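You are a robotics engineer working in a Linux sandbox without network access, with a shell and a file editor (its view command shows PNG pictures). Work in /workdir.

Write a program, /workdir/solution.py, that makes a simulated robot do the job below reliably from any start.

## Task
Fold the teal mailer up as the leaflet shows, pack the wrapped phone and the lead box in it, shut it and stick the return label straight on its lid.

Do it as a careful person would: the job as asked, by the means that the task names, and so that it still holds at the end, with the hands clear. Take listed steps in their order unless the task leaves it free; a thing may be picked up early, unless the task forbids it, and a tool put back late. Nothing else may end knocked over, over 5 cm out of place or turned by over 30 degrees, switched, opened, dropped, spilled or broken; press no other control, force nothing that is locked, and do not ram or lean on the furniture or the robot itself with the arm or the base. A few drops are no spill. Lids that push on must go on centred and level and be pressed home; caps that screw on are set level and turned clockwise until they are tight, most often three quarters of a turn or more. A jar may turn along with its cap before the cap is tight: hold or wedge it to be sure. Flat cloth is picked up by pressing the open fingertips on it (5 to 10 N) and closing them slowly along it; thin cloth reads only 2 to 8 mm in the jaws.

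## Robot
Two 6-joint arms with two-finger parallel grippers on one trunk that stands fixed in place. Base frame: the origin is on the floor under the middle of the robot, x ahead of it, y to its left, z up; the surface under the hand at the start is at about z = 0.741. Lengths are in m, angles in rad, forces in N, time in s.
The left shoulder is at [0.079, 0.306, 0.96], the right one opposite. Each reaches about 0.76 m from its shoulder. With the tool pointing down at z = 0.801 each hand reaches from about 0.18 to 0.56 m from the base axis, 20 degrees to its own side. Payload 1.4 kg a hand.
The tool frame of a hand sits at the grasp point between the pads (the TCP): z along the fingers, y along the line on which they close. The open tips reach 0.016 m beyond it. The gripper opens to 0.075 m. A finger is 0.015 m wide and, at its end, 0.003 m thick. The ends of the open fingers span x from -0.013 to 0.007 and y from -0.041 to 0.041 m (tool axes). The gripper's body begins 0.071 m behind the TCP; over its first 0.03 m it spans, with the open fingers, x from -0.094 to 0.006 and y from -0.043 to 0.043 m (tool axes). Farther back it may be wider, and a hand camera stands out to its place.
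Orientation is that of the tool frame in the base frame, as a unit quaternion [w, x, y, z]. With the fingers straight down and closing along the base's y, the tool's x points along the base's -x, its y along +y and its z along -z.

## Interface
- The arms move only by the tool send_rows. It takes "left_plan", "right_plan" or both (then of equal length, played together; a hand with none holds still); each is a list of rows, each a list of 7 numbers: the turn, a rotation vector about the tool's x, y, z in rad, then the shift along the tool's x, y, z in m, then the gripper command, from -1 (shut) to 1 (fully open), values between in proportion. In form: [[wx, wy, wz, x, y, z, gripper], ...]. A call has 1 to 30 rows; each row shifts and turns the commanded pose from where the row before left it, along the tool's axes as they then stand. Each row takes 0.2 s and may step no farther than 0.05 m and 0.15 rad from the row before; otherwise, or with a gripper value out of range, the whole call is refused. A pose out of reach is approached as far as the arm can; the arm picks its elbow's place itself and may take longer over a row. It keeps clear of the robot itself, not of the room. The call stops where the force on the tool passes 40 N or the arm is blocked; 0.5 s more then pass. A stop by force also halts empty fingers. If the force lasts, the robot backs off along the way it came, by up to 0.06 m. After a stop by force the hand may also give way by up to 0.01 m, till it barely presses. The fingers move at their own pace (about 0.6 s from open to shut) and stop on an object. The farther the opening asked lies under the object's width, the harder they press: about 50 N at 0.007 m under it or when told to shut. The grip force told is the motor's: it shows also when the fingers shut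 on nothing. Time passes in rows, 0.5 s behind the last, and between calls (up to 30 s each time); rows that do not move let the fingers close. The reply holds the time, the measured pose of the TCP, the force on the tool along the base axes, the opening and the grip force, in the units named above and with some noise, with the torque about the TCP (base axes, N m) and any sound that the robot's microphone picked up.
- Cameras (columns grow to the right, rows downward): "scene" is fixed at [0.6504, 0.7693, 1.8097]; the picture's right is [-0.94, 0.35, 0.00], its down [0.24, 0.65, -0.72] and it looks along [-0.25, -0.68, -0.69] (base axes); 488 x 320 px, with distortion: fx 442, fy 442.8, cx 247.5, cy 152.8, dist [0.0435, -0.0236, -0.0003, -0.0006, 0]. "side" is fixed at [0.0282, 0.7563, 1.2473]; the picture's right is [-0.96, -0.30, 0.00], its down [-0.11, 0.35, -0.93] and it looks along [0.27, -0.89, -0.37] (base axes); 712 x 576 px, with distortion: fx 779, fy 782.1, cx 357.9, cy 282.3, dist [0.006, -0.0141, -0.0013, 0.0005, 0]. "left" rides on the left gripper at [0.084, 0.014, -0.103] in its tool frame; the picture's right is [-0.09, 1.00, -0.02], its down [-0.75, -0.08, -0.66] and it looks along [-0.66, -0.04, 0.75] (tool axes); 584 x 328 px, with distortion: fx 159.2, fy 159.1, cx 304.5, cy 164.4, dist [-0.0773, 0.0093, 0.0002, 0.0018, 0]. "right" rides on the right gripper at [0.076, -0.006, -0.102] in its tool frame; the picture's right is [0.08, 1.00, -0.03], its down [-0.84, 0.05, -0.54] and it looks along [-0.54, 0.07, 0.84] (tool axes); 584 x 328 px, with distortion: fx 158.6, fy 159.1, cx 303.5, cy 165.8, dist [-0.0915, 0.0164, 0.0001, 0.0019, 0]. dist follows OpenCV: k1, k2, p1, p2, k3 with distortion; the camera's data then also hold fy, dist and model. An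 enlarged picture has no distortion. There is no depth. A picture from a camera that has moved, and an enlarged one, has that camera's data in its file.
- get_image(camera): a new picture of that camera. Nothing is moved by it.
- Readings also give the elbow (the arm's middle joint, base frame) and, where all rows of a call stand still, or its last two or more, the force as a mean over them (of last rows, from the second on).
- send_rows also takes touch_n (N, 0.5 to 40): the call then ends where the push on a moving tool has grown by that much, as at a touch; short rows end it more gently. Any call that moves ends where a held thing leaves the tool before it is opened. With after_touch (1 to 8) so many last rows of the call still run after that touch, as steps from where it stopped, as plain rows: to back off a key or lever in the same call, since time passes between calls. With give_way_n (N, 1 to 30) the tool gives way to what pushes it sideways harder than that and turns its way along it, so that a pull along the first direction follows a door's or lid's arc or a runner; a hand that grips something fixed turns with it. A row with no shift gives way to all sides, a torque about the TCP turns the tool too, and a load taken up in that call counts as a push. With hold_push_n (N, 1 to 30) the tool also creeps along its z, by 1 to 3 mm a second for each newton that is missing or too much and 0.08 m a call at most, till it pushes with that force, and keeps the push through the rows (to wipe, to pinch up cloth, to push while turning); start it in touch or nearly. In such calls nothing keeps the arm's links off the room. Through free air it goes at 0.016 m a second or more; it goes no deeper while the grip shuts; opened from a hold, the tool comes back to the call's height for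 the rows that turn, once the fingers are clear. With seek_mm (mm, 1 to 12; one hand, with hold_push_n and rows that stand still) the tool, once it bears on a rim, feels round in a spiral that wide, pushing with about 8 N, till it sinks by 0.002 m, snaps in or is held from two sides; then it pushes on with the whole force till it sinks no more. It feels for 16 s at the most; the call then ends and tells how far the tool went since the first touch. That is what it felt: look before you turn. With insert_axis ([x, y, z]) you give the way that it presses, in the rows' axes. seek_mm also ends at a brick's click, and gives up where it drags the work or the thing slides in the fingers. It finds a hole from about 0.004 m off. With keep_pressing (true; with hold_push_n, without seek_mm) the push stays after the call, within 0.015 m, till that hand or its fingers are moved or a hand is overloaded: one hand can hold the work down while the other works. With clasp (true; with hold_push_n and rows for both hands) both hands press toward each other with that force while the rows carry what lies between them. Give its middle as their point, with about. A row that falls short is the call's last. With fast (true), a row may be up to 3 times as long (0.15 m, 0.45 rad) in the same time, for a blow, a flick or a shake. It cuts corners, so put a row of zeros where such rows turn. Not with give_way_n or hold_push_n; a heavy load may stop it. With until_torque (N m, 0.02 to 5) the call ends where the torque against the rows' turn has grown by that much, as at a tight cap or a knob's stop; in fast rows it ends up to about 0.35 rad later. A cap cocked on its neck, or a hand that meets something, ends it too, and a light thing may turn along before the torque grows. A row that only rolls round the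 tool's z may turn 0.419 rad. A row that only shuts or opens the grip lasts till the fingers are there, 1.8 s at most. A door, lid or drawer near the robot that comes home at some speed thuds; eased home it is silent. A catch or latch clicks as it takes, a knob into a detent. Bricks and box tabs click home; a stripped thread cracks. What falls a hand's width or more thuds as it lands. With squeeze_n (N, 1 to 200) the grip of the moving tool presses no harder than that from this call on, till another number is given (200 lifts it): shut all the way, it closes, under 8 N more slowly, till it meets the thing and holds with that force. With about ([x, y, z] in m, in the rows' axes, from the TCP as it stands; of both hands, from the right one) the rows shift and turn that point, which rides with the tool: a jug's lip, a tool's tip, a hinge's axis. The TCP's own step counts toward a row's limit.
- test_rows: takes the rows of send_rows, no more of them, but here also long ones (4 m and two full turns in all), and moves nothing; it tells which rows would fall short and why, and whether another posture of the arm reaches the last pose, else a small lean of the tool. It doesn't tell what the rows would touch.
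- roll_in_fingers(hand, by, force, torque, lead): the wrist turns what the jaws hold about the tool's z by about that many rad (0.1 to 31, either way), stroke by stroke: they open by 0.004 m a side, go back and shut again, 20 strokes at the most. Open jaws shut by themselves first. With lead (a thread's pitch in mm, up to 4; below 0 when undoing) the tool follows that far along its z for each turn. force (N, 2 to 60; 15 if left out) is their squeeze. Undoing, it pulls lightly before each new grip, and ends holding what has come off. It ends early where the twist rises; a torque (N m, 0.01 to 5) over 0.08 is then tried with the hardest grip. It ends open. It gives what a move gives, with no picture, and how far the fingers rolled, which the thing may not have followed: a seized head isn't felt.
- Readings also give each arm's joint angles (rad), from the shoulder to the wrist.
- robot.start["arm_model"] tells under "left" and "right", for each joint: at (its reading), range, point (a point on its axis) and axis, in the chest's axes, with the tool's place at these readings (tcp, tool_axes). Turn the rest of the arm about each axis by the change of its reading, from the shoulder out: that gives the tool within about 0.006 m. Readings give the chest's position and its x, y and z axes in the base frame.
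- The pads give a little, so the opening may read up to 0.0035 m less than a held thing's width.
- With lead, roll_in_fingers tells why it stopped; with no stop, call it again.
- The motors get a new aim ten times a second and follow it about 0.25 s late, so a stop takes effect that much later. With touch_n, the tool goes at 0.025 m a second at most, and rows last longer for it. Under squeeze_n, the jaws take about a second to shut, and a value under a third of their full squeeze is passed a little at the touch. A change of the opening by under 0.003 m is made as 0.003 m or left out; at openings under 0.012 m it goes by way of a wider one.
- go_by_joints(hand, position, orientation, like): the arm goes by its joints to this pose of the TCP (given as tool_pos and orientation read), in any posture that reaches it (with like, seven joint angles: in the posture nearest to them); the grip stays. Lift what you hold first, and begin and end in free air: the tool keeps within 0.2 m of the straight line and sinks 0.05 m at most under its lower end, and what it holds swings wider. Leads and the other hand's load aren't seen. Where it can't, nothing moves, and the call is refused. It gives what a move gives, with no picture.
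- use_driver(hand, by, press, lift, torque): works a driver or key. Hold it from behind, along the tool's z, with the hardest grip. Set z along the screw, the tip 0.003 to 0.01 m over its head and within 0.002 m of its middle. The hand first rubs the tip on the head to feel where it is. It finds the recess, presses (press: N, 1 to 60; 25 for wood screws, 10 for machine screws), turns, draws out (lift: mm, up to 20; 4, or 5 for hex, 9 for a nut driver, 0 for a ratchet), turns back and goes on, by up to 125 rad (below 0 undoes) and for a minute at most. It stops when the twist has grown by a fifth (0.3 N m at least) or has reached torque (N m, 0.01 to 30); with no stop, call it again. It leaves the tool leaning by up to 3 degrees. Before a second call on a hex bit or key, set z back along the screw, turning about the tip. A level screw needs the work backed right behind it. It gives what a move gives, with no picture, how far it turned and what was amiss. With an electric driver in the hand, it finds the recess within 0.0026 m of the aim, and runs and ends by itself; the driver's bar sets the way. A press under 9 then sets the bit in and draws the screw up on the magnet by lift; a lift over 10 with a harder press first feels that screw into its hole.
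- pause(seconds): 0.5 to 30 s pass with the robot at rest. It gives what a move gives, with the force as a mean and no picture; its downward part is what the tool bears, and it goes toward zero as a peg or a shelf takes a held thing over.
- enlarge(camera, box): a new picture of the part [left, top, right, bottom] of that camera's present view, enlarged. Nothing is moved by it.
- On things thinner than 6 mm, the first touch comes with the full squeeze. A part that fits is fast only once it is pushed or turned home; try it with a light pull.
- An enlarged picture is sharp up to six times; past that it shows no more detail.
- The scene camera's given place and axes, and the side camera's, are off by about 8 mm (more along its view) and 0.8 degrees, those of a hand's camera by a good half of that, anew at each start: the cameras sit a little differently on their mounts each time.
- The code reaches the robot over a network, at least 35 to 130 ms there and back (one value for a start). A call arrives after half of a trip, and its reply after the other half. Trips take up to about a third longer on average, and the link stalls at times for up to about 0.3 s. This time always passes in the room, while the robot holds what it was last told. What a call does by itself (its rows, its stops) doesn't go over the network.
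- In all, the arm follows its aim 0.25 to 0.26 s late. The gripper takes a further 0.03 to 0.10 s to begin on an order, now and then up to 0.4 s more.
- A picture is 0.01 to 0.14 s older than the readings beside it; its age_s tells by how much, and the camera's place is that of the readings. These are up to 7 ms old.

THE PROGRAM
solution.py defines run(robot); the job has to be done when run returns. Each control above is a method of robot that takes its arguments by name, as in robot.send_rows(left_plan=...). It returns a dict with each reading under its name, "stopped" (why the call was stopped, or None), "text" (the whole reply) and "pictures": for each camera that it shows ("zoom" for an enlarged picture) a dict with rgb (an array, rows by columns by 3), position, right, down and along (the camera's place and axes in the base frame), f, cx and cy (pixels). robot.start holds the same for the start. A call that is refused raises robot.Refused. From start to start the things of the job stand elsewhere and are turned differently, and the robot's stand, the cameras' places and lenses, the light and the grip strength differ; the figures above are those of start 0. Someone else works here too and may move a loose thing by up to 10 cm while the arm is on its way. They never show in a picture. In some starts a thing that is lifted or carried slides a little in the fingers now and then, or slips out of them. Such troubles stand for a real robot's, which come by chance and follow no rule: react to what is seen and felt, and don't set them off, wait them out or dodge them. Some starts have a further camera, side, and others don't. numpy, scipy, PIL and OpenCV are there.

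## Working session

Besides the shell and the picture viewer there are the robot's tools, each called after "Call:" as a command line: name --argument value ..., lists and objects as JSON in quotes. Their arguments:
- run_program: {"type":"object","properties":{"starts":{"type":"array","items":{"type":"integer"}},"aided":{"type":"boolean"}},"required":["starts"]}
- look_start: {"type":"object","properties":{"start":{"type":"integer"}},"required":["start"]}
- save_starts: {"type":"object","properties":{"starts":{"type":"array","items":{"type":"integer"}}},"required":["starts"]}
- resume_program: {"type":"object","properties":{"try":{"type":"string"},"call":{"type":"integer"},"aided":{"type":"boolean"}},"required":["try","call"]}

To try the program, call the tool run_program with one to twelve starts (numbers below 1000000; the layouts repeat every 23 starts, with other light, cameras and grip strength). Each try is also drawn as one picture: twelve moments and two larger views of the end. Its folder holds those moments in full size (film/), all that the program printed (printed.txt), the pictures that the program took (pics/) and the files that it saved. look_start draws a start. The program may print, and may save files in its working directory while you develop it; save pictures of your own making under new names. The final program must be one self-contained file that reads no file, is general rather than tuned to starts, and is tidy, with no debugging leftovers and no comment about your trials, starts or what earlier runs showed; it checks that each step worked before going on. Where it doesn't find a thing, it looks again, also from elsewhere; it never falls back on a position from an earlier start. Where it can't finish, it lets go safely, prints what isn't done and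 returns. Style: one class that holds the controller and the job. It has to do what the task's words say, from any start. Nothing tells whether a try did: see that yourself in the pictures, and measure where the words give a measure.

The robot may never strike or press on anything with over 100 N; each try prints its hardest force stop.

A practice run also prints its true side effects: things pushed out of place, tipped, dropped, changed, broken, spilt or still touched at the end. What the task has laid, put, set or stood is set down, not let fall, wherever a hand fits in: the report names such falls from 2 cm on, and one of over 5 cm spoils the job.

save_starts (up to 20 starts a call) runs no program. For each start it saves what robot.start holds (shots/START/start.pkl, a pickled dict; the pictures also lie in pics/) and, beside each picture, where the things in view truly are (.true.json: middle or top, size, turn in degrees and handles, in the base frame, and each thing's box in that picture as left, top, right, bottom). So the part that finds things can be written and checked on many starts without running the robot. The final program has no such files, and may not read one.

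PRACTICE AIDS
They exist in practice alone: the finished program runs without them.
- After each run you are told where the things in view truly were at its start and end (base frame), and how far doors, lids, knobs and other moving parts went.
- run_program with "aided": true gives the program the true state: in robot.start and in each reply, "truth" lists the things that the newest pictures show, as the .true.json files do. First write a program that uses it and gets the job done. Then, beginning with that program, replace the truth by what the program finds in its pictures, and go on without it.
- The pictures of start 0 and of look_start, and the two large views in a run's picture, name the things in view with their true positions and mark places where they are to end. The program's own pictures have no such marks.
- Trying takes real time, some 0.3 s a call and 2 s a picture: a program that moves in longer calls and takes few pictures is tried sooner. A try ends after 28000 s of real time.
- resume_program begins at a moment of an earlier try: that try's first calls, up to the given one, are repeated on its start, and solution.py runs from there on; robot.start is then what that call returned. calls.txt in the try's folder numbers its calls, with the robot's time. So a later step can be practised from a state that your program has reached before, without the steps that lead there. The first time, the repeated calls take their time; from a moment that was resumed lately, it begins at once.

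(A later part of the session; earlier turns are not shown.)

```bash
cd /workdir/src; cat e_fold.py
```

```text
    # ------------------------------------------------------------ folding

    def ready(self, *hands):
        """Bring hands to where they overlook the mailer, with the fingers out of the line of sight."""
        for hand in hands:
            self.fly(hand, self.at(hand, 205, max(-85, 260 - self.box[0, 3]), 140, 3,
                                   np.clip((self.box[0, 3] - 340) / 6, 0, 12)), 110)

    def drag(self):
        """Slide the blank to the work place with a hand on each outer wall."""
        shift, spots = self.bench @ inv(self.box), {}
        for hand in HANDS:
            options = [self.at(hand, 120, v, 1, 10, back, roll).pose
                       for v, roll, back in product((-10, 35, 85), (90, 60), (0, 10, 20, 30))
                       if v < 56 or not self.folds["back wall"]]
            spots[hand] = min(options, key=lambda spot: round(sum(
                self.shortfall(hand, raised(frame, height)) for frame in (spot, shift @ spot) for height in (0, 50))))
            self.fly(hand, Aim(raised(spots[hand], 20), 0), 90)
        self.move_both({hand: [spots[hand], Aim(spots[hand], 0, (0, 0, -3))] for hand in HANDS}, 40)
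        ends = {hand: shift @ self.tip(hand) for hand in HANDS}
        aims = {hand: shift @ spots[hand] for hand in HANDS}
        for _ in range(3):
            self.move_both({hand: [Aim(aims[hand], 0, (0, 0, -3))] for hand in HANDS}, 40)
            aims = {hand: pose((ends[hand] - self.tip(hand))[:3, 3].clip(-15, 15) * (0.8, 0.8, 0)) @ aims[hand]
                    for hand in HANDS}
        self.move_both({hand: [shift @ spots[hand], raised(shift @ spots[hand], 90)] for hand in HANDS})
        self.box = self.bench
        self.look()

    def tow(self):
        """Slide the mailer to the work place by its upright front wall."""
        hand = min(HANDS, key=lambda hand: round(self.shortfall(hand, self.wall_grip(hand, height=80).pose)))
        self.take_front_wall(hand)
        self.move(hand, self.wall_grip(hand))
        self.box = self.bench
        self.move(hand, self.wall_grip(hand, height=6), speed=40)
        self.leave_front_wall(hand)
        self.ready(*HANDS)
        self.look()

    def shove(self):
        """Slide the shut mailer to the work place with the left fingertips on its lid."""
        def pads(w, force=0):
            return self.at("left", 0, -10, w, 0, 20, 0, 70, push=(0, 0, -force))

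        self.fly("left", pads(80), 110)
        self.move("left", pads(58), pads(58, 4), speed=40)
        self.box = self.bench
        self.move("left", pads(58, 4), pads(58), pads(80), speed=40)
        self.ready("left")
        self.look(hands=["left"])

    def put_in_place(self, tolerance=35):
        """Bring the mailer to the work place, if it lies farther from it than a tolerance."""
        for _ in range(4):
            if distance(self.box, self.bench) < tolerance:
                return
            slide = self.shove if self.folds["lid"] > 85 else self.tow if self.folds["front wall"] > 68 else self.drag
            slide()
        if distance(self.box, self.bench) > 35:
            raise Unfinished("the mailer could not be slid to where both hands reach it")

    def hold(self, hand, u, v, out, back, roll, force, height=80):
        """Press the card onto the table with shut fingers, leaning back farther if the reach asks for it."""
        while back < 45 and self.box[0, 3] + v > 420 and self.shortfall(hand, self.at(hand, u, v, 40, out, back, roll).pose) > 1:
            back += 4
        spot = self.at(hand, u, v, 2, out, back, roll).pose
        self.fly(hand, Aim(raised(spot, 20), 0), height)
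        self.move(hand, spot, Aim(spot, 0, (0, 0, -force)), speed=40)

    def let_go(self, hand):
        spot = self.arms[hand].goal
        self.move(hand, spot, raised(spot, 20), speed=60)

    def bite(self, tilt, angle=32):
        """Turn the flat left wing up by its edge, which sticks to a pad that was seated on the table; the angle reached."""
        hand = "left"

        def pad(turn, beyond, above=0, force=0, press=0):
            reach, height = 82.5 + 50 * cos(turn) + beyond, 50 * sin(turn) + 6 * sin(tilt) + above
            return self.at(hand, reach, 174, height, 8 - 0.4 * turn, tilt, 0, 20, 1, (-force, 0, -press))

        self.fly(hand, pad(0, 6, 10), 30)
        self.settle(hand)
        self.move(hand, pad(0, 6, -1.5), pad(0, 6, -1.5, 0, 3), speed=18)
        self.move(hand, *[pad(0, -3, -1.5, force, 3) for force in (0, 2, 4, 6)], speed=18)
        for force in (8, 10, 12):
            if self.box[:3, 0] @ (self.tip(hand) - pad(0, 0).pose)[:3, 3] >= 0:
                break
            self.move(hand, pad(0, -3, -1.5, force, 3))
        self.move(hand, pad(0, -3, -1.5, 5, 4), pad(0, -3, -1.5, 5, 18), pad(0, -3, -1.5, 6, 18))
        self.move(hand, pad(0, -3, 0, 6))
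        seat, turn, reached = self.tip(hand)[2, 3], 0, 0
        while turn < angle + 10 and reached < angle - 3:
            turn += np.clip((angle - reached) / 3, 2, 8)
            self.move(hand, pad(turn, -3, 0, 6), speed=15)
            rise = np.degrees(np.arcsin(np.clip((self.tip(hand)[2, 3] - seat) / 46, 0, 1)))
            if norm((self.tip(hand) - pad(rise, -3).pose)[:2, 3]) > 12:
                break
            reached = rise
        self.move(hand, pad(turn, -3, 0, 3), pad(turn, 0), pad(turn / 2, 14, 12), pad(turn / 2, 24, 12), speed=40)
        self.shot(half=30, p=self.tip(hand)[:3, 3], save=False);self.note('bite',tilt,reached,'rest',self.ang('left lid wing'))
        return reached

    def scoop(self, tilt):
        """Catch the raised edge of the left wing with shut fingers, and roll them in under it."""
        hand, low = "left", 6 * sin(tilt) - 1

        def fingers(u, w, out, force=0, press=0):
            return self.at(hand, u, 174, low + w, out, tilt, push=(-force, 0, -press))

        self.move(hand, fingers(141, 12, 18), speed=60)
        self.settle(hand)
        self.move(hand, fingers(141, 0, 18), fingers(141, 0, 18, 0, 2),
                  *[fingers(131, 0, 18, force, 2) for force in (0, 2, 4, 5)], speed=18)
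        self.move(hand, fingers(129, 8, 26, 3), fingers(122, 13, 46), speed=18)
        self.move(hand, self.at(hand, 114, 172, 10, 60, 20), speed=30)
        self.shot(half=60, p=self.tip(hand)[:3, 3], save=False);self.where(hand, 'scoop')

    def overlap(self, touch, name, angle):
        """How far shut fingers would sink into a panel's outer face, were it folded by an angle, and that way."""
        index = NAMES.index(name)
        frame = self.box @ panel_frames({**self.folds, name: angle})[index]
        points = apply(inv(frame), self.bulk(Aim(touch, 0))[:2 * len(FINGER)])
        return CARD + points[panel_at(points) == index, 2].max(initial=-99), frame[:3, 2]

    def against(self, hand, name, angle, spot, lean):
        """An aim that lays the shut fingers on a panel's outer face, were it folded by an angle."""
        frame = self.box @ panel_frames({**self.folds, name: angle})[NAMES.index(name)]
        touch = pose(apply(frame, (SIDE[hand] * spot[0], spot[1], 0)), self.at(hand, 0, 0, 0, *lean).pose[:3, :3])
        depth, inward = self.overlap(touch, name, angle)
        touch = pose(-depth * inward) @ touch
        return Aim(raised(touch, max(0, self.box[2, 3] + 6 - touch[2, 3])), 0)

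    def crease(self, hand, name, finger, start, turn):
        """Fold a panel well over and hold it there, so that it springs back only to about square."""
        self.move(hand, *[finger(angle) for angle in np.linspace(start, turn, 8)], speed=50)
        aim = turn
        for _ in range(4):
            angles = np.arange(turn + 5, turn - 40, -1)
            felt = next((angle for angle in angles if self.overlap(self.tip(hand), name, angle)[0] > 0), turn - 40)
            if felt > turn - 2 or aim > turn + 28:
                break
            aim += min(1.3 * (turn - felt), 14)
            self.move(hand, finger(aim), speed=50)
        self.wait(3)
        self.shot(save=False);self.where(hand, 'over %.0f' % turn)

    def press_wall(self, hand, name, finger, start, force):
        """Fold a wall over till its ears bear on the sides, and press it on from there."""
        self.move(hand, *[finger(angle) for angle in np.linspace(start, 160, 7)], speed=50)
        push = self.box[:3, :3] @ (0, -0.55 * force * PANELS[name].outward[1], -force)
        self.move(hand, finger(160)._replace(push=push))
        self.wait(3)
        self.shot(save=False);self.where(hand, 'pressed %.0f' % force)
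        self.move(hand, finger(160), *[finger(angle) for angle in (135, 110, 85, 70)], speed=70)

    def raise_back_wall(self):
        """Get the left fingers under the lid by way of its wing, and sweep the back wall up."""
        hand = "left"
        tilt = next((tilt for tilt in range(0, 36, 3)
                     if self.shortfall(hand, self.at(hand, 100, 174, 30, -6, tilt).pose) < 0.5), 36)
        self.hold("right", 60, 175, 20, 15, 0, 16)
        self.watch(hand)
        self.fly(hand, self.at(hand, 130, 174, 40, 8, tilt, 0, 20), 70)
        if any(self.bite(tilt) > 20 for _ in range(3)):
            self.scoop(tilt)
            self.let_go("right")
            self.hold("right", -20, -34, 25, 10, 90, 12)
            path = [(70, 168, 9, 62, 20), (70, 155, 22, 69, 14), (70, 130, 42, 72, 6), (70, 105, 56, 72, 0),
                    (70, 80, 60, 72, 0), (70, 55, 52, 68, -2), (70, 25, 40, 64, -4), (70, 63, 48, 66, -2),
                    (70, 100, 30, 68, 3), (165, 100, 50, 55, 12)]
            self.move(hand, *[self.at(hand, *point) for point in path], speed=40)
        self.let_go("right")
        self.ready(*HANDS)
        self.folds.update({"back wall": 48, "left lid wing": 19})
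        self.look("back wall", "left lid wing")

    def crease_back_wall(self, force=11):
        hand = "left"

        def finger(angle):
            return self.against(hand, "back wall", angle, (68, np.interp(angle, (85, 160), (103, 110))), (np.interp(angle, (70, 130), (70, 60)), -3, 0))

        self.hold("right", -22, -92, 5, 38, 90, 12, 50)
        self.watch(hand)
        way_in = [self.at(hand, *point) for point in ((180, 60, 80, 40, 10), (165, 108, 42, 60, 10), (70, 105, 30, 62, 5))]
        self.move(hand, *way_in)
        self.move(hand, self.at(hand, 70, 88, 50, 68, 0), speed=50)
        self.press_wall(hand, "back wall", finger, 85, force)
        self.move(hand, *way_in[::-1])
        self.let_go("right")
        self.ready(*HANDS)
        self.folds.update({"back wall": 85, "left back ear": -10, "right back ear": -10})
        self.look("back wall")

    def turned(self, aim, point, axes):
        """An aim turned about a point of the mailer's frame."""
        return aim._replace(pose=self.box @ pose(point, axes) @ pose(np.negative(point)) @ inv(self.box) @ aim.pose)

    def on_wing(self, hand, u, w, out, gap, forward, fold=0):
        """An aim with a wing of the upright lid between the fingers, were the lid tilted forward and the wing folded."""
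        aim = self.turned(self.at(hand, u, 56, w, out, 0, 90, gap), (SIDE[hand] * 82.5, 56, 0), rz(-SIDE[hand] * fold))
        return self.turned(aim, (0, 56, 0), rx(forward))

    def raise_front_wall(self):
        """Tip the mailer by the lid's right wing, so that the left fingers get under the front wall."""
        hand, tilt = "left", self.folds["back wall"] - 87

        def wing(u, w, gap, forward=tilt):
            return self.on_wing("right", u, w, 45, gap, forward)

        def edge(angle, gap=0, radius=32):
            return self.turned(self.at(hand, 62, -56, radius, 10, 0, 90, gap), (0, -56, 0), rx(90 - angle))

        upright = wing(114, 126, 0, 6)
        self.move("right", wing(160, 150, 60), wing(114, 126, 60))
        self.watch(hand)
        self.grip("right", 13)
        self.squeeze("right", 15)
        self.move("right", upright, self.turned(upright, (138, 0, 0), ry(12)), speed=40)
        self.fly(hand, self.at(hand, 62, -140, 22, 5, 30, 90, 60, -1), 90)
        self.move(hand, self.at(hand, 62, -92, 22, 5, 43, 90, 60, -1), speed=50)
        self.move_both({"right": [upright], hand: [self.at(hand, 62, -88, 23, 5, 43, 90, 30, -1)]}, speed=40)
        self.move(hand, self.at(hand, 62, -88, 21, 5, 43, 90, 13, -1), speed=20)
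        self.squeeze(hand, 25)
        self.move_both({"right": [wing(114, 126, 0)], hand: [edge(47)]}, speed=50)
        self.release("right", 60)
        self.move("right", wing(165, 150, 60), speed=70)
        self.move(hand, *[edge(angle) for angle in (65, 85, 105)], speed=50)
        self.move(hand, *[edge(angle) for angle in (85, 65)], speed=50)
        self.release(hand, 30)
        self.move(hand, edge(65, 30, 80), self.at(hand, 90, -120, 90, 30, 20, 90))
        self.ready(*HANDS)
        self.folds["front wall"] = 50
        self.look("front wall")

    def crease_front_wall(self):
        hand = "left"

        def finger(angle):
            return self.against(hand, "front wall", angle, (68, -np.interp(angle, (45, 90), (106, 100))), (42, 20, 90))

        self.hold("right", 0, 22, 42, 10, 90, 12, 100)
        self.watch(hand)
        start = 38
        self.move(hand, self.at(hand, 90, -125, 90, 42, 20, 90), self.at(hand, 68, -125, 35, 42, 20, 90), finger(start))
        self.press_wall(hand, "front wall", finger, start, 1)
        self.let_go("right")
        self.ready(*HANDS)
        self.folds["front wall"] = 85
        self.look("front wall", "left front ear", "right front ear")

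    def fold_ear(self, hand, end, turn=148):
        """Sweep an ear inward, low down and with the very fingertips, so that its wall stays up."""
        name, sign = f"{hand} {end} ear", 1 if end == "back" else -1
        # Along the ear's turn: its angle, the finger's place on the flat blank, and its lean out and back.
        course = np.transpose({"back": [(-15, 129, 82, 50, 26), (50, 129, 70, 50, 26), (90, 129, 68, 48, 28), (140, 129, 67, 30, 38)],
                               "front": [(-15, 131, 72, 48, 24), (50, 130, 68, 52, 20), (90, 129, 68, 53, 16), (140, 129, 67, 52, 15)]}[end])

        def finger(angle):
            u, v, out, back = (np.interp(angle, course[0], values) for values in course[1:])
            return self.against(hand, name, angle, (u, sign * v), (out, back, 0))

        def beside(aim, outward, upward):
            return Aim(pose(self.box[:3, :3] @ (outward * SIDE[hand], 0, upward)) @ aim.pose, 0)

        start = self.folds[name] - 15
        self.move(hand, beside(finger(start), 35, 40), finger(start))
        self.crease(hand, name, finger, start, turn)
        self.move(hand, *[finger(angle) for angle in np.linspace(turn, 60, 5)[1:]], speed=60)
        self.move(hand, beside(finger(60), 45, 40))
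        self.folds[name] = 0.57 * turn

    def wall_grip(self, hand, gap=0, press=0, height=4):
        """An aim with the front wall between the fingers, one of which stands on the base."""
        return self.at(hand, 47, -56 - gap / 12, height, 28, 1.5, 90, gap, push=(0, 0, -press))

    def take_front_wall(self, hand):
        self.fly(hand, self.wall_grip(hand, 40, height=75), 80)
        self.watch(OTHER[hand])
        self.move(hand, self.wall_grip(hand, 40, height=25), self.wall_grip(hand, 13, height=6), speed=60)
        self.settle(hand)
        self.watch(OTHER[hand])
        self.squeeze(hand, 3)
        self.move(hand, self.wall_grip(hand), self.wall_grip(hand, press=8), speed=20)
        self.squeeze(hand, 30)
        self.folds["front wall"] = 88

    def leave_front_wall(self, hand):
        self.move(hand, self.arms[hand].goal)
        self.release(hand, 24)
        self.move(hand, raised(self.arms[hand].goal, 80))

    def flatten_wing(self, hand):
        """Bend a wing back to where it is out of the way of the ear and the side."""
        tilt, fold = self.folds["back wall"] - 87, self.folds[hand + " lid wing"]
        self.move(hand, self.on_wing(hand, 160, 140, 40, 60, tilt), self.on_wing(hand, 118, 120, 33, 60, tilt),
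                  self.on_wing(hand, 118, 120, 33, 13, tilt, fold / 2))
        self.squeeze(hand, 15)
        self.move(hand, *[self.on_wing(hand, 118, 120, 33, 0, 12, angle) for angle in (0, -16, -32)], speed=40)
        self.wait(2)
        self.move(hand, self.on_wing(hand, 118, 120, 33, 0, 0), speed=40)
        self.release(hand, 60)
        self.move(hand, self.on_wing(hand, 165, 140, 40, 60, 0), speed=70)
        self.ready(hand)
        self.folds[hand + " lid wing"] = 0
        self.look(hands=[hand])

    def fold_ears(self, hand):
        self.take_front_wall(OTHER[hand])
        self.look(hands=[hand])
        if self.folds[hand + " lid wing"] > 5:
            self.flatten_wing(hand)
        for end in ("back", "front"):
            if self.folds[f"{hand} {end} ear"] < 62:
                self.fold_ear(hand, end)
        self.leave_front_wall(OTHER[hand])
        self.ready(*HANDS)
        self.look(f"{hand} back ear", f"{hand} front ear")

    def straddle(self, hand, outer, bend):
        """The inner finger on a side's inner wall, and the outer finger behind its outer wall, at these folds."""
        out = np.interp(outer + bend, (90, 135, 180, 265), (48, 40, 28, 0))
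        u = 91 + 58 * cos(outer) + 40 * cos(outer + bend) - 6 * sin(bend / 2) ** 2
        w = 58 * sin(outer) + 40 * sin(outer + bend) + 3 * sin(bend)
        upto = min(outer, 90)
        gap = min((95 + 58 * cos(upto) - u) / cos(out), ((95 - u) * sin(upto) + w * cos(upto)) / sin(upto + out))
        return self.at(hand, u, -8, w, out, min(40, 12 + (outer + bend) / 7), 0, np.clip(gap, 14 * (bend > 20), OPEN), -1)

    def side_grip(self, hand, press=0, tip=0, v=9, w=7, gap=0):
        """An aim with a side's two ears between the fingers, which stand on the card; tipped to that side."""
        aim = self.at(hand, 89, v, w, 0, 35, 0, gap, push=(0, 0, -press))
        return self.turned(aim, (SIDE[hand] * 91, 0, 0), ry(SIDE[hand] * tip))

    def right_back_wall(self, hand):
        """Draw the back wall upright again by its ear."""
        def ear(angle, gap=0, press=0, w=32):
            return self.turned(self.side_grip(hand, press, v=21, w=w, gap=gap), (0, 56, 0), rx(angle - 90))

        self.take_front_wall(OTHER[hand])
        self.look(hands=[hand])
        start = self.folds["back wall"]
        self.fly(hand, ear(start, 34, w=65), 100)
        self.move(hand, ear(start, 34), ear(start, 13), speed=50)
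        self.squeeze(hand, 10)
        self.move(hand, ear(84, press=3), ear(94, press=6), speed=20)
        self.see(hand, 'drawn')
        self.move(hand, ear(90))
        self.leave_side(hand)
        self.leave_front_wall(OTHER[hand])
        self.ready(*HANDS)
        self.folds["back wall"] = 84
        self.look()

    def take_side(self, hand):
        """Pinch both ears of a side, and bear down on the base.

        The ears sink with the fingers. The opposite side rolls home only if that leaves their walls just short of square.
        """
        loose = not self.folds[hand + " outer wall"]
        height = 10 if loose else 9
        self.fly(hand, self.side_grip(hand, v=-10, w=80, gap=34), 100)
        self.watch(OTHER[hand])
        self.move(hand, self.side_grip(hand, w=height, gap=34), speed=50)
        self.watch(OTHER[hand])
        for tolerance in (2.6, 2.6, 2.6, 3, 3, 3.5, 4, 5):
            self.move(hand, self.side_grip(hand, w=height, gap=13), speed=50)
            self.settle(hand, 0.8)
            self.where(hand, 'set %.1f' % height)
            self.squeeze(hand, 15)
            self.move(hand, self.side_grip(hand, 10), speed=20)
            self.folds.update({"front wall": 88, "back wall": 88})
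            self.look(hands=[OTHER[hand]])
            short = 87 - np.array([self.folds["front wall"], self.folds["back wall"]])
            if not loose or abs(short).max() < tolerance:
                return
            height += np.clip(0.6 * short.mean(), -2, 3)
            self.move(hand, self.side_grip(hand))
            self.release(hand, 13)
        raise Unfinished("the front and back walls could not be held square")

    def leave_side(self, hand):
        self.move(hand, self.arms[hand].goal)
        self.release(hand, 30)
        self.move(hand, self.side_grip(hand, v=-10, w=80, gap=30))

    def fold_side(self, hand):
        """Roll a side over its ears and home, while the other hand holds the opposite side."""
        other = OTHER[hand]
        parts = [f"{hand} {part}" for part in ("outer wall", "wall top", "inner wall", "front ear", "back ear")]
        if self.folds["back wall"] < 82 and not self.folds[other + " outer wall"]:
            self.right_back_wall(other)
        self.take_side(other)
        if self.folds[parts[0]]:
            sprung = self.straddle(hand, 45, 85)
            self.fly(hand, Aim(raised(sprung.pose, 30), OPEN), 130)
            self.move(hand, sprung, self.straddle(hand, 70, 90), self.straddle(hand, 92, 90), speed=35)
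        else:
            self.move(other, self.side_grip(other, 1, 11), speed=30)
            self.fly(hand, self.at(hand, 222, -8, 30, 35, 15, 0), 110)
            self.move(hand, self.at(hand, 186, -8, 18, 45, 15, 0), speed=50)
            self.move(other, self.side_grip(other, 1), self.side_grip(other, 10), speed=30)
            self.move(hand, *[self.straddle(hand, outer, 14) for outer in (25, 40, 55, 70, 80)], speed=35)
            self.move(hand, *[self.straddle(hand, 92, bend) for bend in (15, 35, 55, 75, 90)], speed=35)
        self.see(hand, 'bent', -1)
        self.lock_side(hand)
        self.leave_side(other)
        self.ready(*HANDS)
        self.folds.update(dict.fromkeys(parts, 90))
        self.look(or_else=[dict(zip(parts, angles)) for angles in ((50, 31, 72), (0, 0, 0))])

    def lock_side(self, hand):
        """Pinch a side's inner wall to its outer wall, and pull it down till its tabs click."""
        def pinch(w, gap=0, press=0):
            return self.at(hand, 91, -2, w, 0, 38, 0, gap, push=(0, 0, -press))

        clicks = self.clicks
        self.move(hand, *[self.straddle(hand, 90, bend)._replace(push=(0, 0, -2)) for bend in (112, 135, 155)], speed=35)
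        self.move(hand, pinch(26, 13), speed=20)
        for force in (6, 14, 30):
            self.squeeze(hand, force)
            self.wait(1)
            if self.opening(hand) < 8:
                self.move(hand, pinch(18, press=9 + force / 2), speed=10)
                self.see(hand, 'down')
                self.move(hand, pinch(18))
            if self.clicks >= clicks + 2:
                break
        self.release(hand, 13)
        self.move(hand, pinch(22, 50))
        self.fly(hand, self.at(hand, 100, -40, 100, 10, 30, 0, 60), 90)

    def fold_wing(self, hand):
        """Sweep a wing round with one finger, and pinch it toward the lid with the other behind that."""
        def finger(angle, radius=38, gap=None):
            depth = radius * sin(angle)
            gap = gap or max(14, depth + 10)
            aim = self.at(hand, 86 + radius * cos(angle), 58 - min(depth, gap), 112, 52, 0, 90, gap, -1)
            return self.turned(aim, (0, 56, 58), rx(5))

        last = finger(140, 42 if self.folds[hand + " lid wing"] < 60 else 50, 13)
        self.take_front_wall(OTHER[hand])
        self.move(hand, self.at(hand, 165, 20, 120, 45, 5, 90, 14), self.at(hand, 160, 80, 110, 52, 0, 90, 14))
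        self.move(hand, finger(-35, 48), *map(finger, (0, 20, 40, 65, 90, 110, 130)),
                  last._replace(push=self.box[:3, :3] @ (-SIDE[hand], 0, 0.6)), speed=35)
        self.see(hand, 'wing', -1)
        self.wait(3)
        self.move(hand, finger(140, 42, 50), finger(90, 50, 70), finger(45, 75, 70), speed=50)
        self.move(hand, self.at(hand, 165, 20, 120, 45, 5, 90, 50))
        self.leave_front_wall(OTHER[hand])
        self.ready(*HANDS)
        self.folds[hand + " lid wing"] = 90
        self.look("lid", hand + " lid wing")

    def on_tuck(self, lid, tuck, radius, back, gap, finger=0, push=(0, 0, 0)):
        """An aim for the left hand on the tuck flap, were the lid and the flap folded by these angles."""
        v = 56 - 110 * sin(lid) - radius * sin(lid + tuck)
        w = 58 + 110 * cos(lid) + radius * cos(lid + tuck)
        return self.turned(self.at("left", 15, v, w, 30, 0, 90, gap, finger, push), (0, v, w), rx(back))

    def crease_tuck(self):
        """Pinch the tuck flap and bend it over while bearing down, so that the mailer stays put."""
        hand = "left"

        def pinch(lid, tuck, gap=0, radius=25, push=(0, 0, 0)):
            return self.on_tuck(lid, tuck, radius, lid + tuck, gap, 0, push)

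        lid = self.folds["lid"] + self.folds["back wall"] - 90
        self.fly(hand, pinch(lid, 0, 50, 70), 240)
        self.move(hand, pinch(lid, 0, 50), pinch(lid, 0, 13), speed=60)
        self.watch("right")
        self.squeeze(hand, 30)
        self.move(hand, pinch(-2, 0, push=(0, 0, -8)), pinch(-6, 25, push=(0, 1.5, -8)), pinch(-9, 50, push=(0, 1.5, -8)), speed=40)
        self.move(hand, pinch(-12, 80, push=(0, 1.5, -8)), pinch(-14, 104, push=(0, 1.5, -8)), speed=40)
        self.wait(2)
        self.see(hand, '100')
        self.move(hand, pinch(-7, 85, push=(0, 1, -6)), pinch(0, 60), speed=40)
        self.release(hand, 30)
        self.move(hand, pinch(0, 60, 30, 75))
        self.ready(hand)
        self.folds["tuck flap"] = 60
        self.look("lid", "tuck flap")

    def shut_lid(self):
        """Pinch the tuck flap toward the lid, swing both down, let the flap go inside the front wall and press it home."""
        hand = "left"

        def wedge(lid, tuck, back, spare=0, force=2):
            return self.on_tuck(lid, tuck, 37, back, (37 * sin(tuck) + 1.5) / cos(back - lid) + spare, -1, (0, 0, -force))

        lid, tuck = self.folds["lid"] + self.folds["back wall"] - 90, self.folds["tuck flap"]
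        self.fly(hand, wedge(lid, tuck - 25, 0, 25, 0), 220)
        self.settle(hand)
        self.watch("right")
        self.move(hand, wedge(lid, tuck, 0, 12, 1), wedge(8, 85, -3, 5, 2), wedge(16, 95, -6, 2, 2), speed=30)
        self.move(hand, wedge(24, 108, -8), *[wedge(lid, 119, lid - 33) for lid in (32, 42, 54)], speed=30)
        self.move(hand, *[wedge(lid, 119, lid - 33) for lid in (62, 69)], speed=30)
        self.see(hand, 'l74', 1)

        def press(w, back, gap, force=0):
            return self.turned(self.at(hand, 15, -15, w, 30, 0, 90, gap, 1, (0, 0, -force)), (0, -15, w), rx(back))

        self.move(hand, press(79, 22, 42, 2), press(77, 0, 48, 2), press(76, 0, 70, 2), speed=30)
        self.move(hand, press(60, 0, 70, 2), press(58, 0, 70, 6), speed=20)
        self.see(hand, 'press', 1)
        self.let_go(hand)
        self.ready(hand)
        self.wait(3)
        self.folds.update({"lid": 91, "tuck flap": 88})
        self.peek('free')
        self.look("lid", or_else=[{"lid": lid, "tuck flap": 65} for lid in (30, 50)])
```

```bash
cd /workdir/src; cat c_see.py
```

```text
    # ------------------------------------------------------------ sight

    @staticmethod
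    def camera_pose(picture):
        return pose(1e3 * np.array(picture["position"]), squared([picture[k] for k in ("right", "down", "along")]))

    def eye(self, hand):
        arm = self.arms[hand]
        return self.tip(hand) @ arm.mount @ twist(arm.errors[4])

    def view(self, hand, points=None, corner=None):
        """An undistorted picture from a hand's camera, enlarged to hold the given points or one corner."""
        f, centre, size = self.arms[hand].lens
        middle, half = size / 2, size / 2
        if corner is not None:
            middle, half = size * (0.5 + 0.24 * np.array(corner)), 0.26 * size
        if points is not None:
            seen = apply(inv(self.eye(hand)), points)
            pixels = np.clip(f * seen[:, :2] / np.maximum(seen[:, 2:], 10) + centre, 0, size)
            half = size * np.clip(((np.ptp(pixels, axis=0) / 2 + 12) / size).max(), 0.1, 0.5)
            middle = np.clip((pixels.min(0) + pixels.max(0)) / 2, half, size - half)
        box = np.round(np.r_[middle - half, middle + half]).astype(int).tolist()
        picture = self.robot.enlarge(camera=hand, box=box)["pictures"]["zoom"]
        rgb = cv2.GaussianBlur(picture["rgb"].astype(np.float32), (0, 0), 0.7)
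        return View(self.eye(hand), picture["f"], np.array([picture["cx"], picture["cy"]]), rgb, *self.find_teal(rgb))

    @staticmethod
    def find_teal(rgb):
        """How teal each pixel is, and its vote for being card: 1, -1, or 0 where it is too dark to tell."""
        hue = np.log((rgb[..., 1:].mean(2) + 8) / (rgb[..., 0] + 8))
        card = hue > 0.55 * np.median(np.r_[0.5, hue[hue > 0.25]])
        dark = rgb[..., 1] < 0.8 * np.median(np.r_[80, rgb[card, 1]])
        return rgb @ np.float32([-1.25, 0.5, 0.5]), np.float32(np.where(card, 1, dark - 1.0))

    @staticmethod
    def project(view, points):
        seen = apply(inv(view.pose), points)
        return view.f * seen[..., :2] / np.maximum(seen[..., 2:], 1) + view.centre

    @staticmethod
    def sample(image, pixels, outside=np.nan):
        """An image's values at an array of pixels."""
        grid = np.float32(pixels).reshape(-1, pixels.shape[-2], 2)
        values = cv2.remap(image, grid, None, cv2.INTER_LINEAR, borderValue=(outside,) * 3)
        return values.reshape(pixels.shape[:-1] + image.shape[2:])

    def outline(self, names=NAMES, box=None, folds=None):
        """Points along the edges of some of the mailer's panels."""
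        chosen = np.isin(EDGES.panel, [NAMES.index(name) for name in names])
        frames = ((self.box if box is None else box) @ panel_frames(self.folds if folds is None else folds))
        frames = frames[EDGES.panel[chosen]]
        return np.einsum("nij,nj->ni", frames[:, :3, :3], EDGES.place[chosen]) + frames[:, :3, 3]

    def visible_edges(self, view, box, folds):
        """The edge points that a view should show: places, pixels, outward normals there, panels."""
        frames = box @ panel_frames(folds)
        back = inv(frames)
        eyes = (back @ view.pose[:, 3])[:, :3]
        face = np.sign(eyes[EDGES.panel, 2])
        bent = np.array([folds[name] for name in NAMES])[EDGES.hinge] > 35
        broad = abs(eyes[EDGES.panel, 2]) > 0.15 * norm(eyes[EDGES.panel] - EDGES.place, axis=1)
        keep = broad & ((EDGES.hinge == 0) | bent & (face < 0))
        panel = EDGES.panel[keep]
        axes = frames[panel, :3, :3]
        place, tangent, outward = (np.einsum("nij,nj->ni", axes, vectors[keep])
                                   for vectors in (EDGES.place, EDGES.tangent, EDGES.outward))
        place += frames[panel, :3, 3] + CARD * face[keep, None] * axes[:, :, 2]
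        local = place @ back[:, :3, :3].transpose(0, 2, 1) + back[:, None, :3, 3]
        share = eyes[:, None, 2] / (eyes[:, None, 2] - local[..., 2] + 1e-9)
        pierced = panel_at(eyes[:, None] + share[..., None] * (local - eyes[:, None]))
        hidden = ((share > 0) & (share < 0.997) & (pierced == np.arange(len(NAMES))[:, None])).any(0)
        pixel = self.project(view, place)
        normal = (self.project(view, place + tangent) - pixel)[:, ::-1] * (1, -1)
        normal *= np.sign(((self.project(view, place + outward) - pixel) * normal).sum(1))[:, None]
        normal /= norm(normal, axis=1)[:, None] + 1e-9
        keep = ~hidden & (pixel > 3).all(1) & (pixel < np.array(view.teal.shape[::-1]) - 4).all(1)
        return place[keep], pixel[keep], normal[keep], panel[keep]

    def edge_strength(self, view, pixel, normal, reach):
        """How much the picture looks like a teal panel's edge at offsets along the normals."""
        offsets = np.arange(-reach - 2, reach + 2.01, 0.5)
        line = pixel[:, None] + offsets[:, None] * normal[:, None]
        aside = normal[:, None, ::-1] * (1.5, -1.5)
        teal = sum(self.sample(view.teal, line + k * aside) for k in (-1, 0, 1)) / 3
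        inside = teal[:, :-8]
        drop = (teal[:, 2:-6] + teal[:, 3:-5] - teal[:, 5:-3] - teal[:, 6:-2]) / 2
        strength = np.nan_to_num(np.maximum(drop, -0.5 * drop))
        return offsets[4:-4], strength, np.nan_to_num(inside)

    def fit(self, views, box, folds, hinges=(), slack=(15, 15, 1, 0.002, 0.002, 0.1), reaches=(16, 10, 6, 4, 3)):
        """Pull the mailer's pose and some of its folds onto the edges in the views."""
        spread = np.r_[slack, [10] * len(hinges)]
        total, folds = np.zeros(len(spread)), dict(folds)
        result = SimpleNamespace(box=box, folds=folds, count=0, share=0, information=None)
        for reach in reaches:
            matches = [self.match_edges(view, box, folds, hinges, reach) for view in views]
            slope, miss, found = (np.concatenate(part) for part in zip(*matches))
            if found.sum() < 15:
                return result
            step = np.zeros(len(spread))
            for width in (1, 0.5, 0.25, 0.2):
                weight = found / (1 + ((miss - slope @ step) / (width * reach)) ** 2) ** 2
                information = slope.T @ (slope * weight[:, None])
                step = np.linalg.solve(information + np.diag(spread ** -2.0),
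                                       slope.T @ (weight * miss) - total / spread ** 2)
            total += step
            box = box @ twist(step)
            for name, change in zip(hinges, step[6:]):
                folds[name] += change
        close = found & (abs(miss - slope @ step) < 1.5)
        return SimpleNamespace(box=box, folds=folds, count=close.sum(), share=close.mean(), information=information)

    def match_edges(self, view, box, folds, hinges, reach):
        """For each visible edge point: its pixel's rates of change, the offset of its edge, whether one was found."""
        place, pixel, normal, panel = self.visible_edges(view, box, folds)
        if not len(place):
            return np.zeros((0, 6 + len(hinges))), np.zeros(0), np.zeros(0, bool)
        offsets, strength, inside = self.edge_strength(view, pixel, normal, reach)
        peak = (strength[:, 1:-1] >= strength[:, :-2]) & (strength[:, 1:-1] > strength[:, 2:])
        contrast = (strength / (abs(inside) + 15) * (inside > 6))[:, 1:-1] * peak
        best = (np.minimum(contrast, 0.3) * (1 - 0.5 * abs(offsets[1:-1]) / reach)).argmax(1)
        rows = np.arange(len(best))
        before, top, after = (strength[rows, best + k] for k in range(3))
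        miss = offsets[best + 1] + np.clip(0.25 * (before - after) / np.minimum(before - 2 * top + after, -1e-6), -1, 1)
        motions = [np.broadcast_to(axis, place.shape) for axis in box[:3, :3].T]
        motions += [np.cross(axis, place - box[:3, 3]) for axis in box[:3, :3].T]
        frames = box @ panel_frames(folds)
        for name in hinges:
            index, (_, hinge, outward, _) = NAMES.index(name), PANELS[name]
            axis = np.radians(frames[index, :3, :3] @ (outward[1], -outward[0], 0))
            motions.append(np.cross(axis, place - apply(frames[index], (*hinge, 0))) * CARRIES[index, panel, None])
        moved = self.project(view, place + 1e-4 * np.array(motions))
        return 1e4 * ((moved - pixel) * normal).sum(2).T, miss, contrast[rows, best] > 0.07

    def search(self, views, box, reach, turn):
        """The place near a pose where the mailer, folded as it is, best covers the teal in the views."""
        grid = np.array(list(product(np.arange(-205, 210, 15), np.arange(-110, 280, 15), [0])), float)
        grid = grid[panel_at(grid) < 255]
        frames = panel_frames(self.folds)[panel_at(grid)]
        skin = np.einsum("nij,nj->ni", frames[:, :3, :3], grid) + frames[:, :3, 3]
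        for _ in range(3):
            shifts = np.array(list(product(*[np.linspace(-reach, reach, 13)] * 2, [0])))
            options = []
            for angle in np.linspace(-turn, turn, 11):
                turned = box @ pose(axes=rz(angle))
                points = apply(turned, skin) + shifts[:, None]
                cover = sum(self.sample(view.vote, self.project(view, points), 0).mean(1) for view in views)
                options.append((cover.max(), pose(shifts[cover.argmax()]) @ turned))
            box = max(options, key=lambda option: option[0])[1]
            reach, turn = reach / 4, turn / 3.5
        return box

    def cover(self, views, box, folds):
        """The teal area within the mailer's outline in the views, less the area that is not teal."""
        frames, area = box @ panel_frames(folds), 0
        corners = [apply(frame, np.c_[panel.outline, np.zeros(len(panel.outline))])
                   for frame, panel in zip(frames, PANELS.values())]
        for view in views:
            shape = np.zeros(view.vote[::2, ::2].shape, np.float32)
            for points in corners:
                cv2.fillPoly(shape, [np.int32(4 * self.project(view, points).clip(-3e3, 3e3))], 1, shift=3)
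            area += (shape * view.vote[::2, ::2]).sum() * (2 * norm((view.pose - box)[:3, 3]) / view.f) ** 2
        return area

    def support(self, views, box, folds):
        """How well the views agree with a state of the mailer, by its outline and its edges."""
        score = self.cover(views, box, folds) / 1000
        for view in views:
            _, pixel, normal, _ = self.visible_edges(view, box, folds)
            if len(pixel):
                _, strength, inside = self.edge_strength(view, pixel, normal, 3)
                contrast = (strength / (abs(inside) + 15) * (inside > 6)).max(1)
                score += (np.minimum(contrast, 0.2) - 0.07 * abs(self.sample(view.vote, pixel, 0))).sum()
        return score

    def scan(self, views, state, name):
        """The fold of one hinge that the views support best."""
        angles = np.arange(-48, 140, 3.0)
        scores = [self.support(views, state.box, {**state.folds, name: angle}) for angle in angles]
        scores = np.convolve(scores, [0.25, 0.5, 0.25], "valid") - abs(angles[1:-1] - self.folds[name]) / 25
        return angles[1 + scores.argmax()]

    def look(self, *names, hands=HANDS, or_else=()):
        """Find the mailer anew; the named hinges are searched over their range, and other folds are tried too."""
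        points = np.vstack([self.outline(folds={**self.folds, **other})
                            for other in (dict.fromkeys(names, 0), dict.fromkeys(names, 90), *or_else)])
        return self.interpret([self.view(hand, points) for hand in hands], names, or_else)

    def has_moved(self, hand):
        """Whether a hand that overlooks the mailer sees it elsewhere than it was."""
        box, folds = self.box, self.folds
        seen = self.look(hands=[hand]).box
        self.box, self.folds = box, folds
        self.note('watch %.0f' % distance(box, seen))
        return distance(box, seen) > 13

    def watch(self, hand):
        if self.has_moved(hand):
            raise Disturbed

    def interpret(self, views, names, or_else=()):
        def improve(best, boxes, folds, reaches=(16, 10, 6, 4, 3)):
            for box in boxes:
                state = self.fit(views, box, folds, free, reaches=reaches)
                state.merit = self.support(views, state.box, state.folds) + 150 * state.share
                best = state if best is None or state.merit > best.merit else best
            return best

        def around(box):
            return [box @ pose((u, v, 0)) for u, v in product((0, -11, 11), repeat=2)]

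        loose = ("front wall", "back wall") if self.folds["right outer wall"] < 85 else ()
        free = [name for name in NAMES if name in names or name in loose and self.folds[name]]
        found = improve(None, around(self.box), self.folds)
        if found.share < 0.55:
            found = improve(found, around(self.search(views, self.box, 110, 30)), self.folds)
        for other in or_else:
            found = improve(found, around(self.box), {**self.folds, **other})
        for name in names:
            found = improve(found, [found.box], {**found.folds, name: self.scan(views, found, name)}, (8, 5, 3))
        self.box, self.folds = self.level(found.box), found.folds
        return found

    def level(self, box):
        return pose((*box[:2, 3], self.box[2, 3]), rz(heading(box)))

    # ------------------------------------------------------------ calibration

    def sight_blank(self, hand, guess):
        """The flat blank's pose as one hand's camera sees it, with what is needed to calibrate by it."""
        view = self.view(hand, apply(guess, 1.25 * EDGES.place))
        slack = (50, 50, 50, 0.1, 0.1, 0.2)
        found = self.fit([view], guess, self.folds, slack=slack, reaches=(30, 20, 12, 8, 5, 3, 3))
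        if found.share < 0.6:
            again = self.fit([view], self.search([view], guess, 130, 40), self.folds, slack=slack,
                             reaches=(30, 20, 12, 8, 5, 3, 3))
            found = max(found, again, key=lambda result: result.count)
        if found.count < 100 or found.share < 0.45:
            return None
        joints = self.read_joints(hand)
        noise = 0.3 * inv(found.information) + np.diag([0.3] * 3 + [0.001] * 3) ** 2
        return SimpleNamespace(box=found.box, seen=inv(view.pose) @ found.box, joints=joints,
                               terms=self.error_terms(hand, joints, self.arms[hand].sense),
                               weight=np.linalg.cholesky(inv(noise)).T)

    def fit_errors(self, hand, sights):
        """The arm's errors and the blank's pose that explain the sights best, and each sight's misfit."""
        arm = self.arms[hand]

        def unpack(x):
            return x[:30].reshape(5, 6) * ERROR_SIZE, self.box @ twist(x[30:] * (50, 50, 50, 0.003, 0.003, 0.2))

        def misfits(x):
            errors, box = unpack(x)
            mount = arm.mount @ twist(errors[4])
            eyes = [self.chain(hand, s.joints + (errors[:4] * s.terms).sum(0))[0] @ mount for s in sights]
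            return np.array([s.weight @ untwist(inv(eye @ s.seen) @ box) for eye, s in zip(eyes, sights)])

        x = np.zeros(36)
        for loss in ("linear", "soft_l1"):
            x = least_squares(lambda x: np.r_[misfits(x).ravel(), x], x, loss=loss, f_scale=3, max_nfev=6).x
        return (*unpack(x), np.sqrt((misfits(x) ** 2).mean(1)))

    def tour(self, hand):
        """Sights of the blank from many postures of one arm."""
        sign, sights = SIDE[hand], []
        anchor = np.array([np.clip(self.box[0, 3], 320, 420), np.clip(self.box[1, 3], -80, 30), self.box[2, 3]])
        for u, v, w, out, back, roll in POSTURES:
            goal = pose(anchor + (v, -sign * u, w), rz(-90) @ ry(sign * out) @ rx(back) @ rz(sign * roll) @ DOWN)
            goal = min((pose((-nearer, 0, 0)) @ goal for nearer in range(0, 121, 20)),
                       key=lambda frame: max(8, self.shortfall(hand, frame)))
            self.move(hand, Aim(goal, 0), goal, speed=200)
            sight = self.sight_blank(hand, sights[-1].box if sights else self.box)
            sights += [sight] if sight else []
        self.park(hand)
        return sights

    def calibrate_arm(self, hand):
        """Learn an arm's errors; the blank's pose as this arm sees it, or None if the sights disagree."""
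        sights = self.tour(hand)
        while len(sights) >= 9:
            errors, blank, misfit = self.fit_errors(hand, sights)
            self.note("cal", hand, len(sights), misfit.round(1), blank[:3, 3], '%.1f' % heading(blank))
            if misfit.max() < 6:
                self.arms[hand].errors = errors
                self.arms[hand].goal = self.tip(hand, self.arms[hand].joints)
                return blank
            del sights[misfit.argmax()]
        return None

    def calibrate(self):
        """Find the blank, and make both arms agree on its place."""
        self.move_both({hand: [self.rest_pose(hand)] for hand in HANDS}, 200)
        for _ in range(3):
            self.box = self.search([self.view(hand) for hand in HANDS], self.box, 240, 70)
            left, right = blanks = [self.calibrate_arm(hand) for hand in HANDS]
            if left is not None and right is not None and norm((left - right)[:3, 3]) < 35:
                break
        else:
            raise Unfinished("the flat mailer could not be made out")
        middle = blend(left, right, 0.5)
        self.box = pose(middle[:3, 3], rz(heading(middle)))
        for (hand, arm), blank in zip(self.arms.items(), blanks):
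            arm.base = self.box @ inv(blank)
            arm.goal = self.tip(hand, arm.joints)
```

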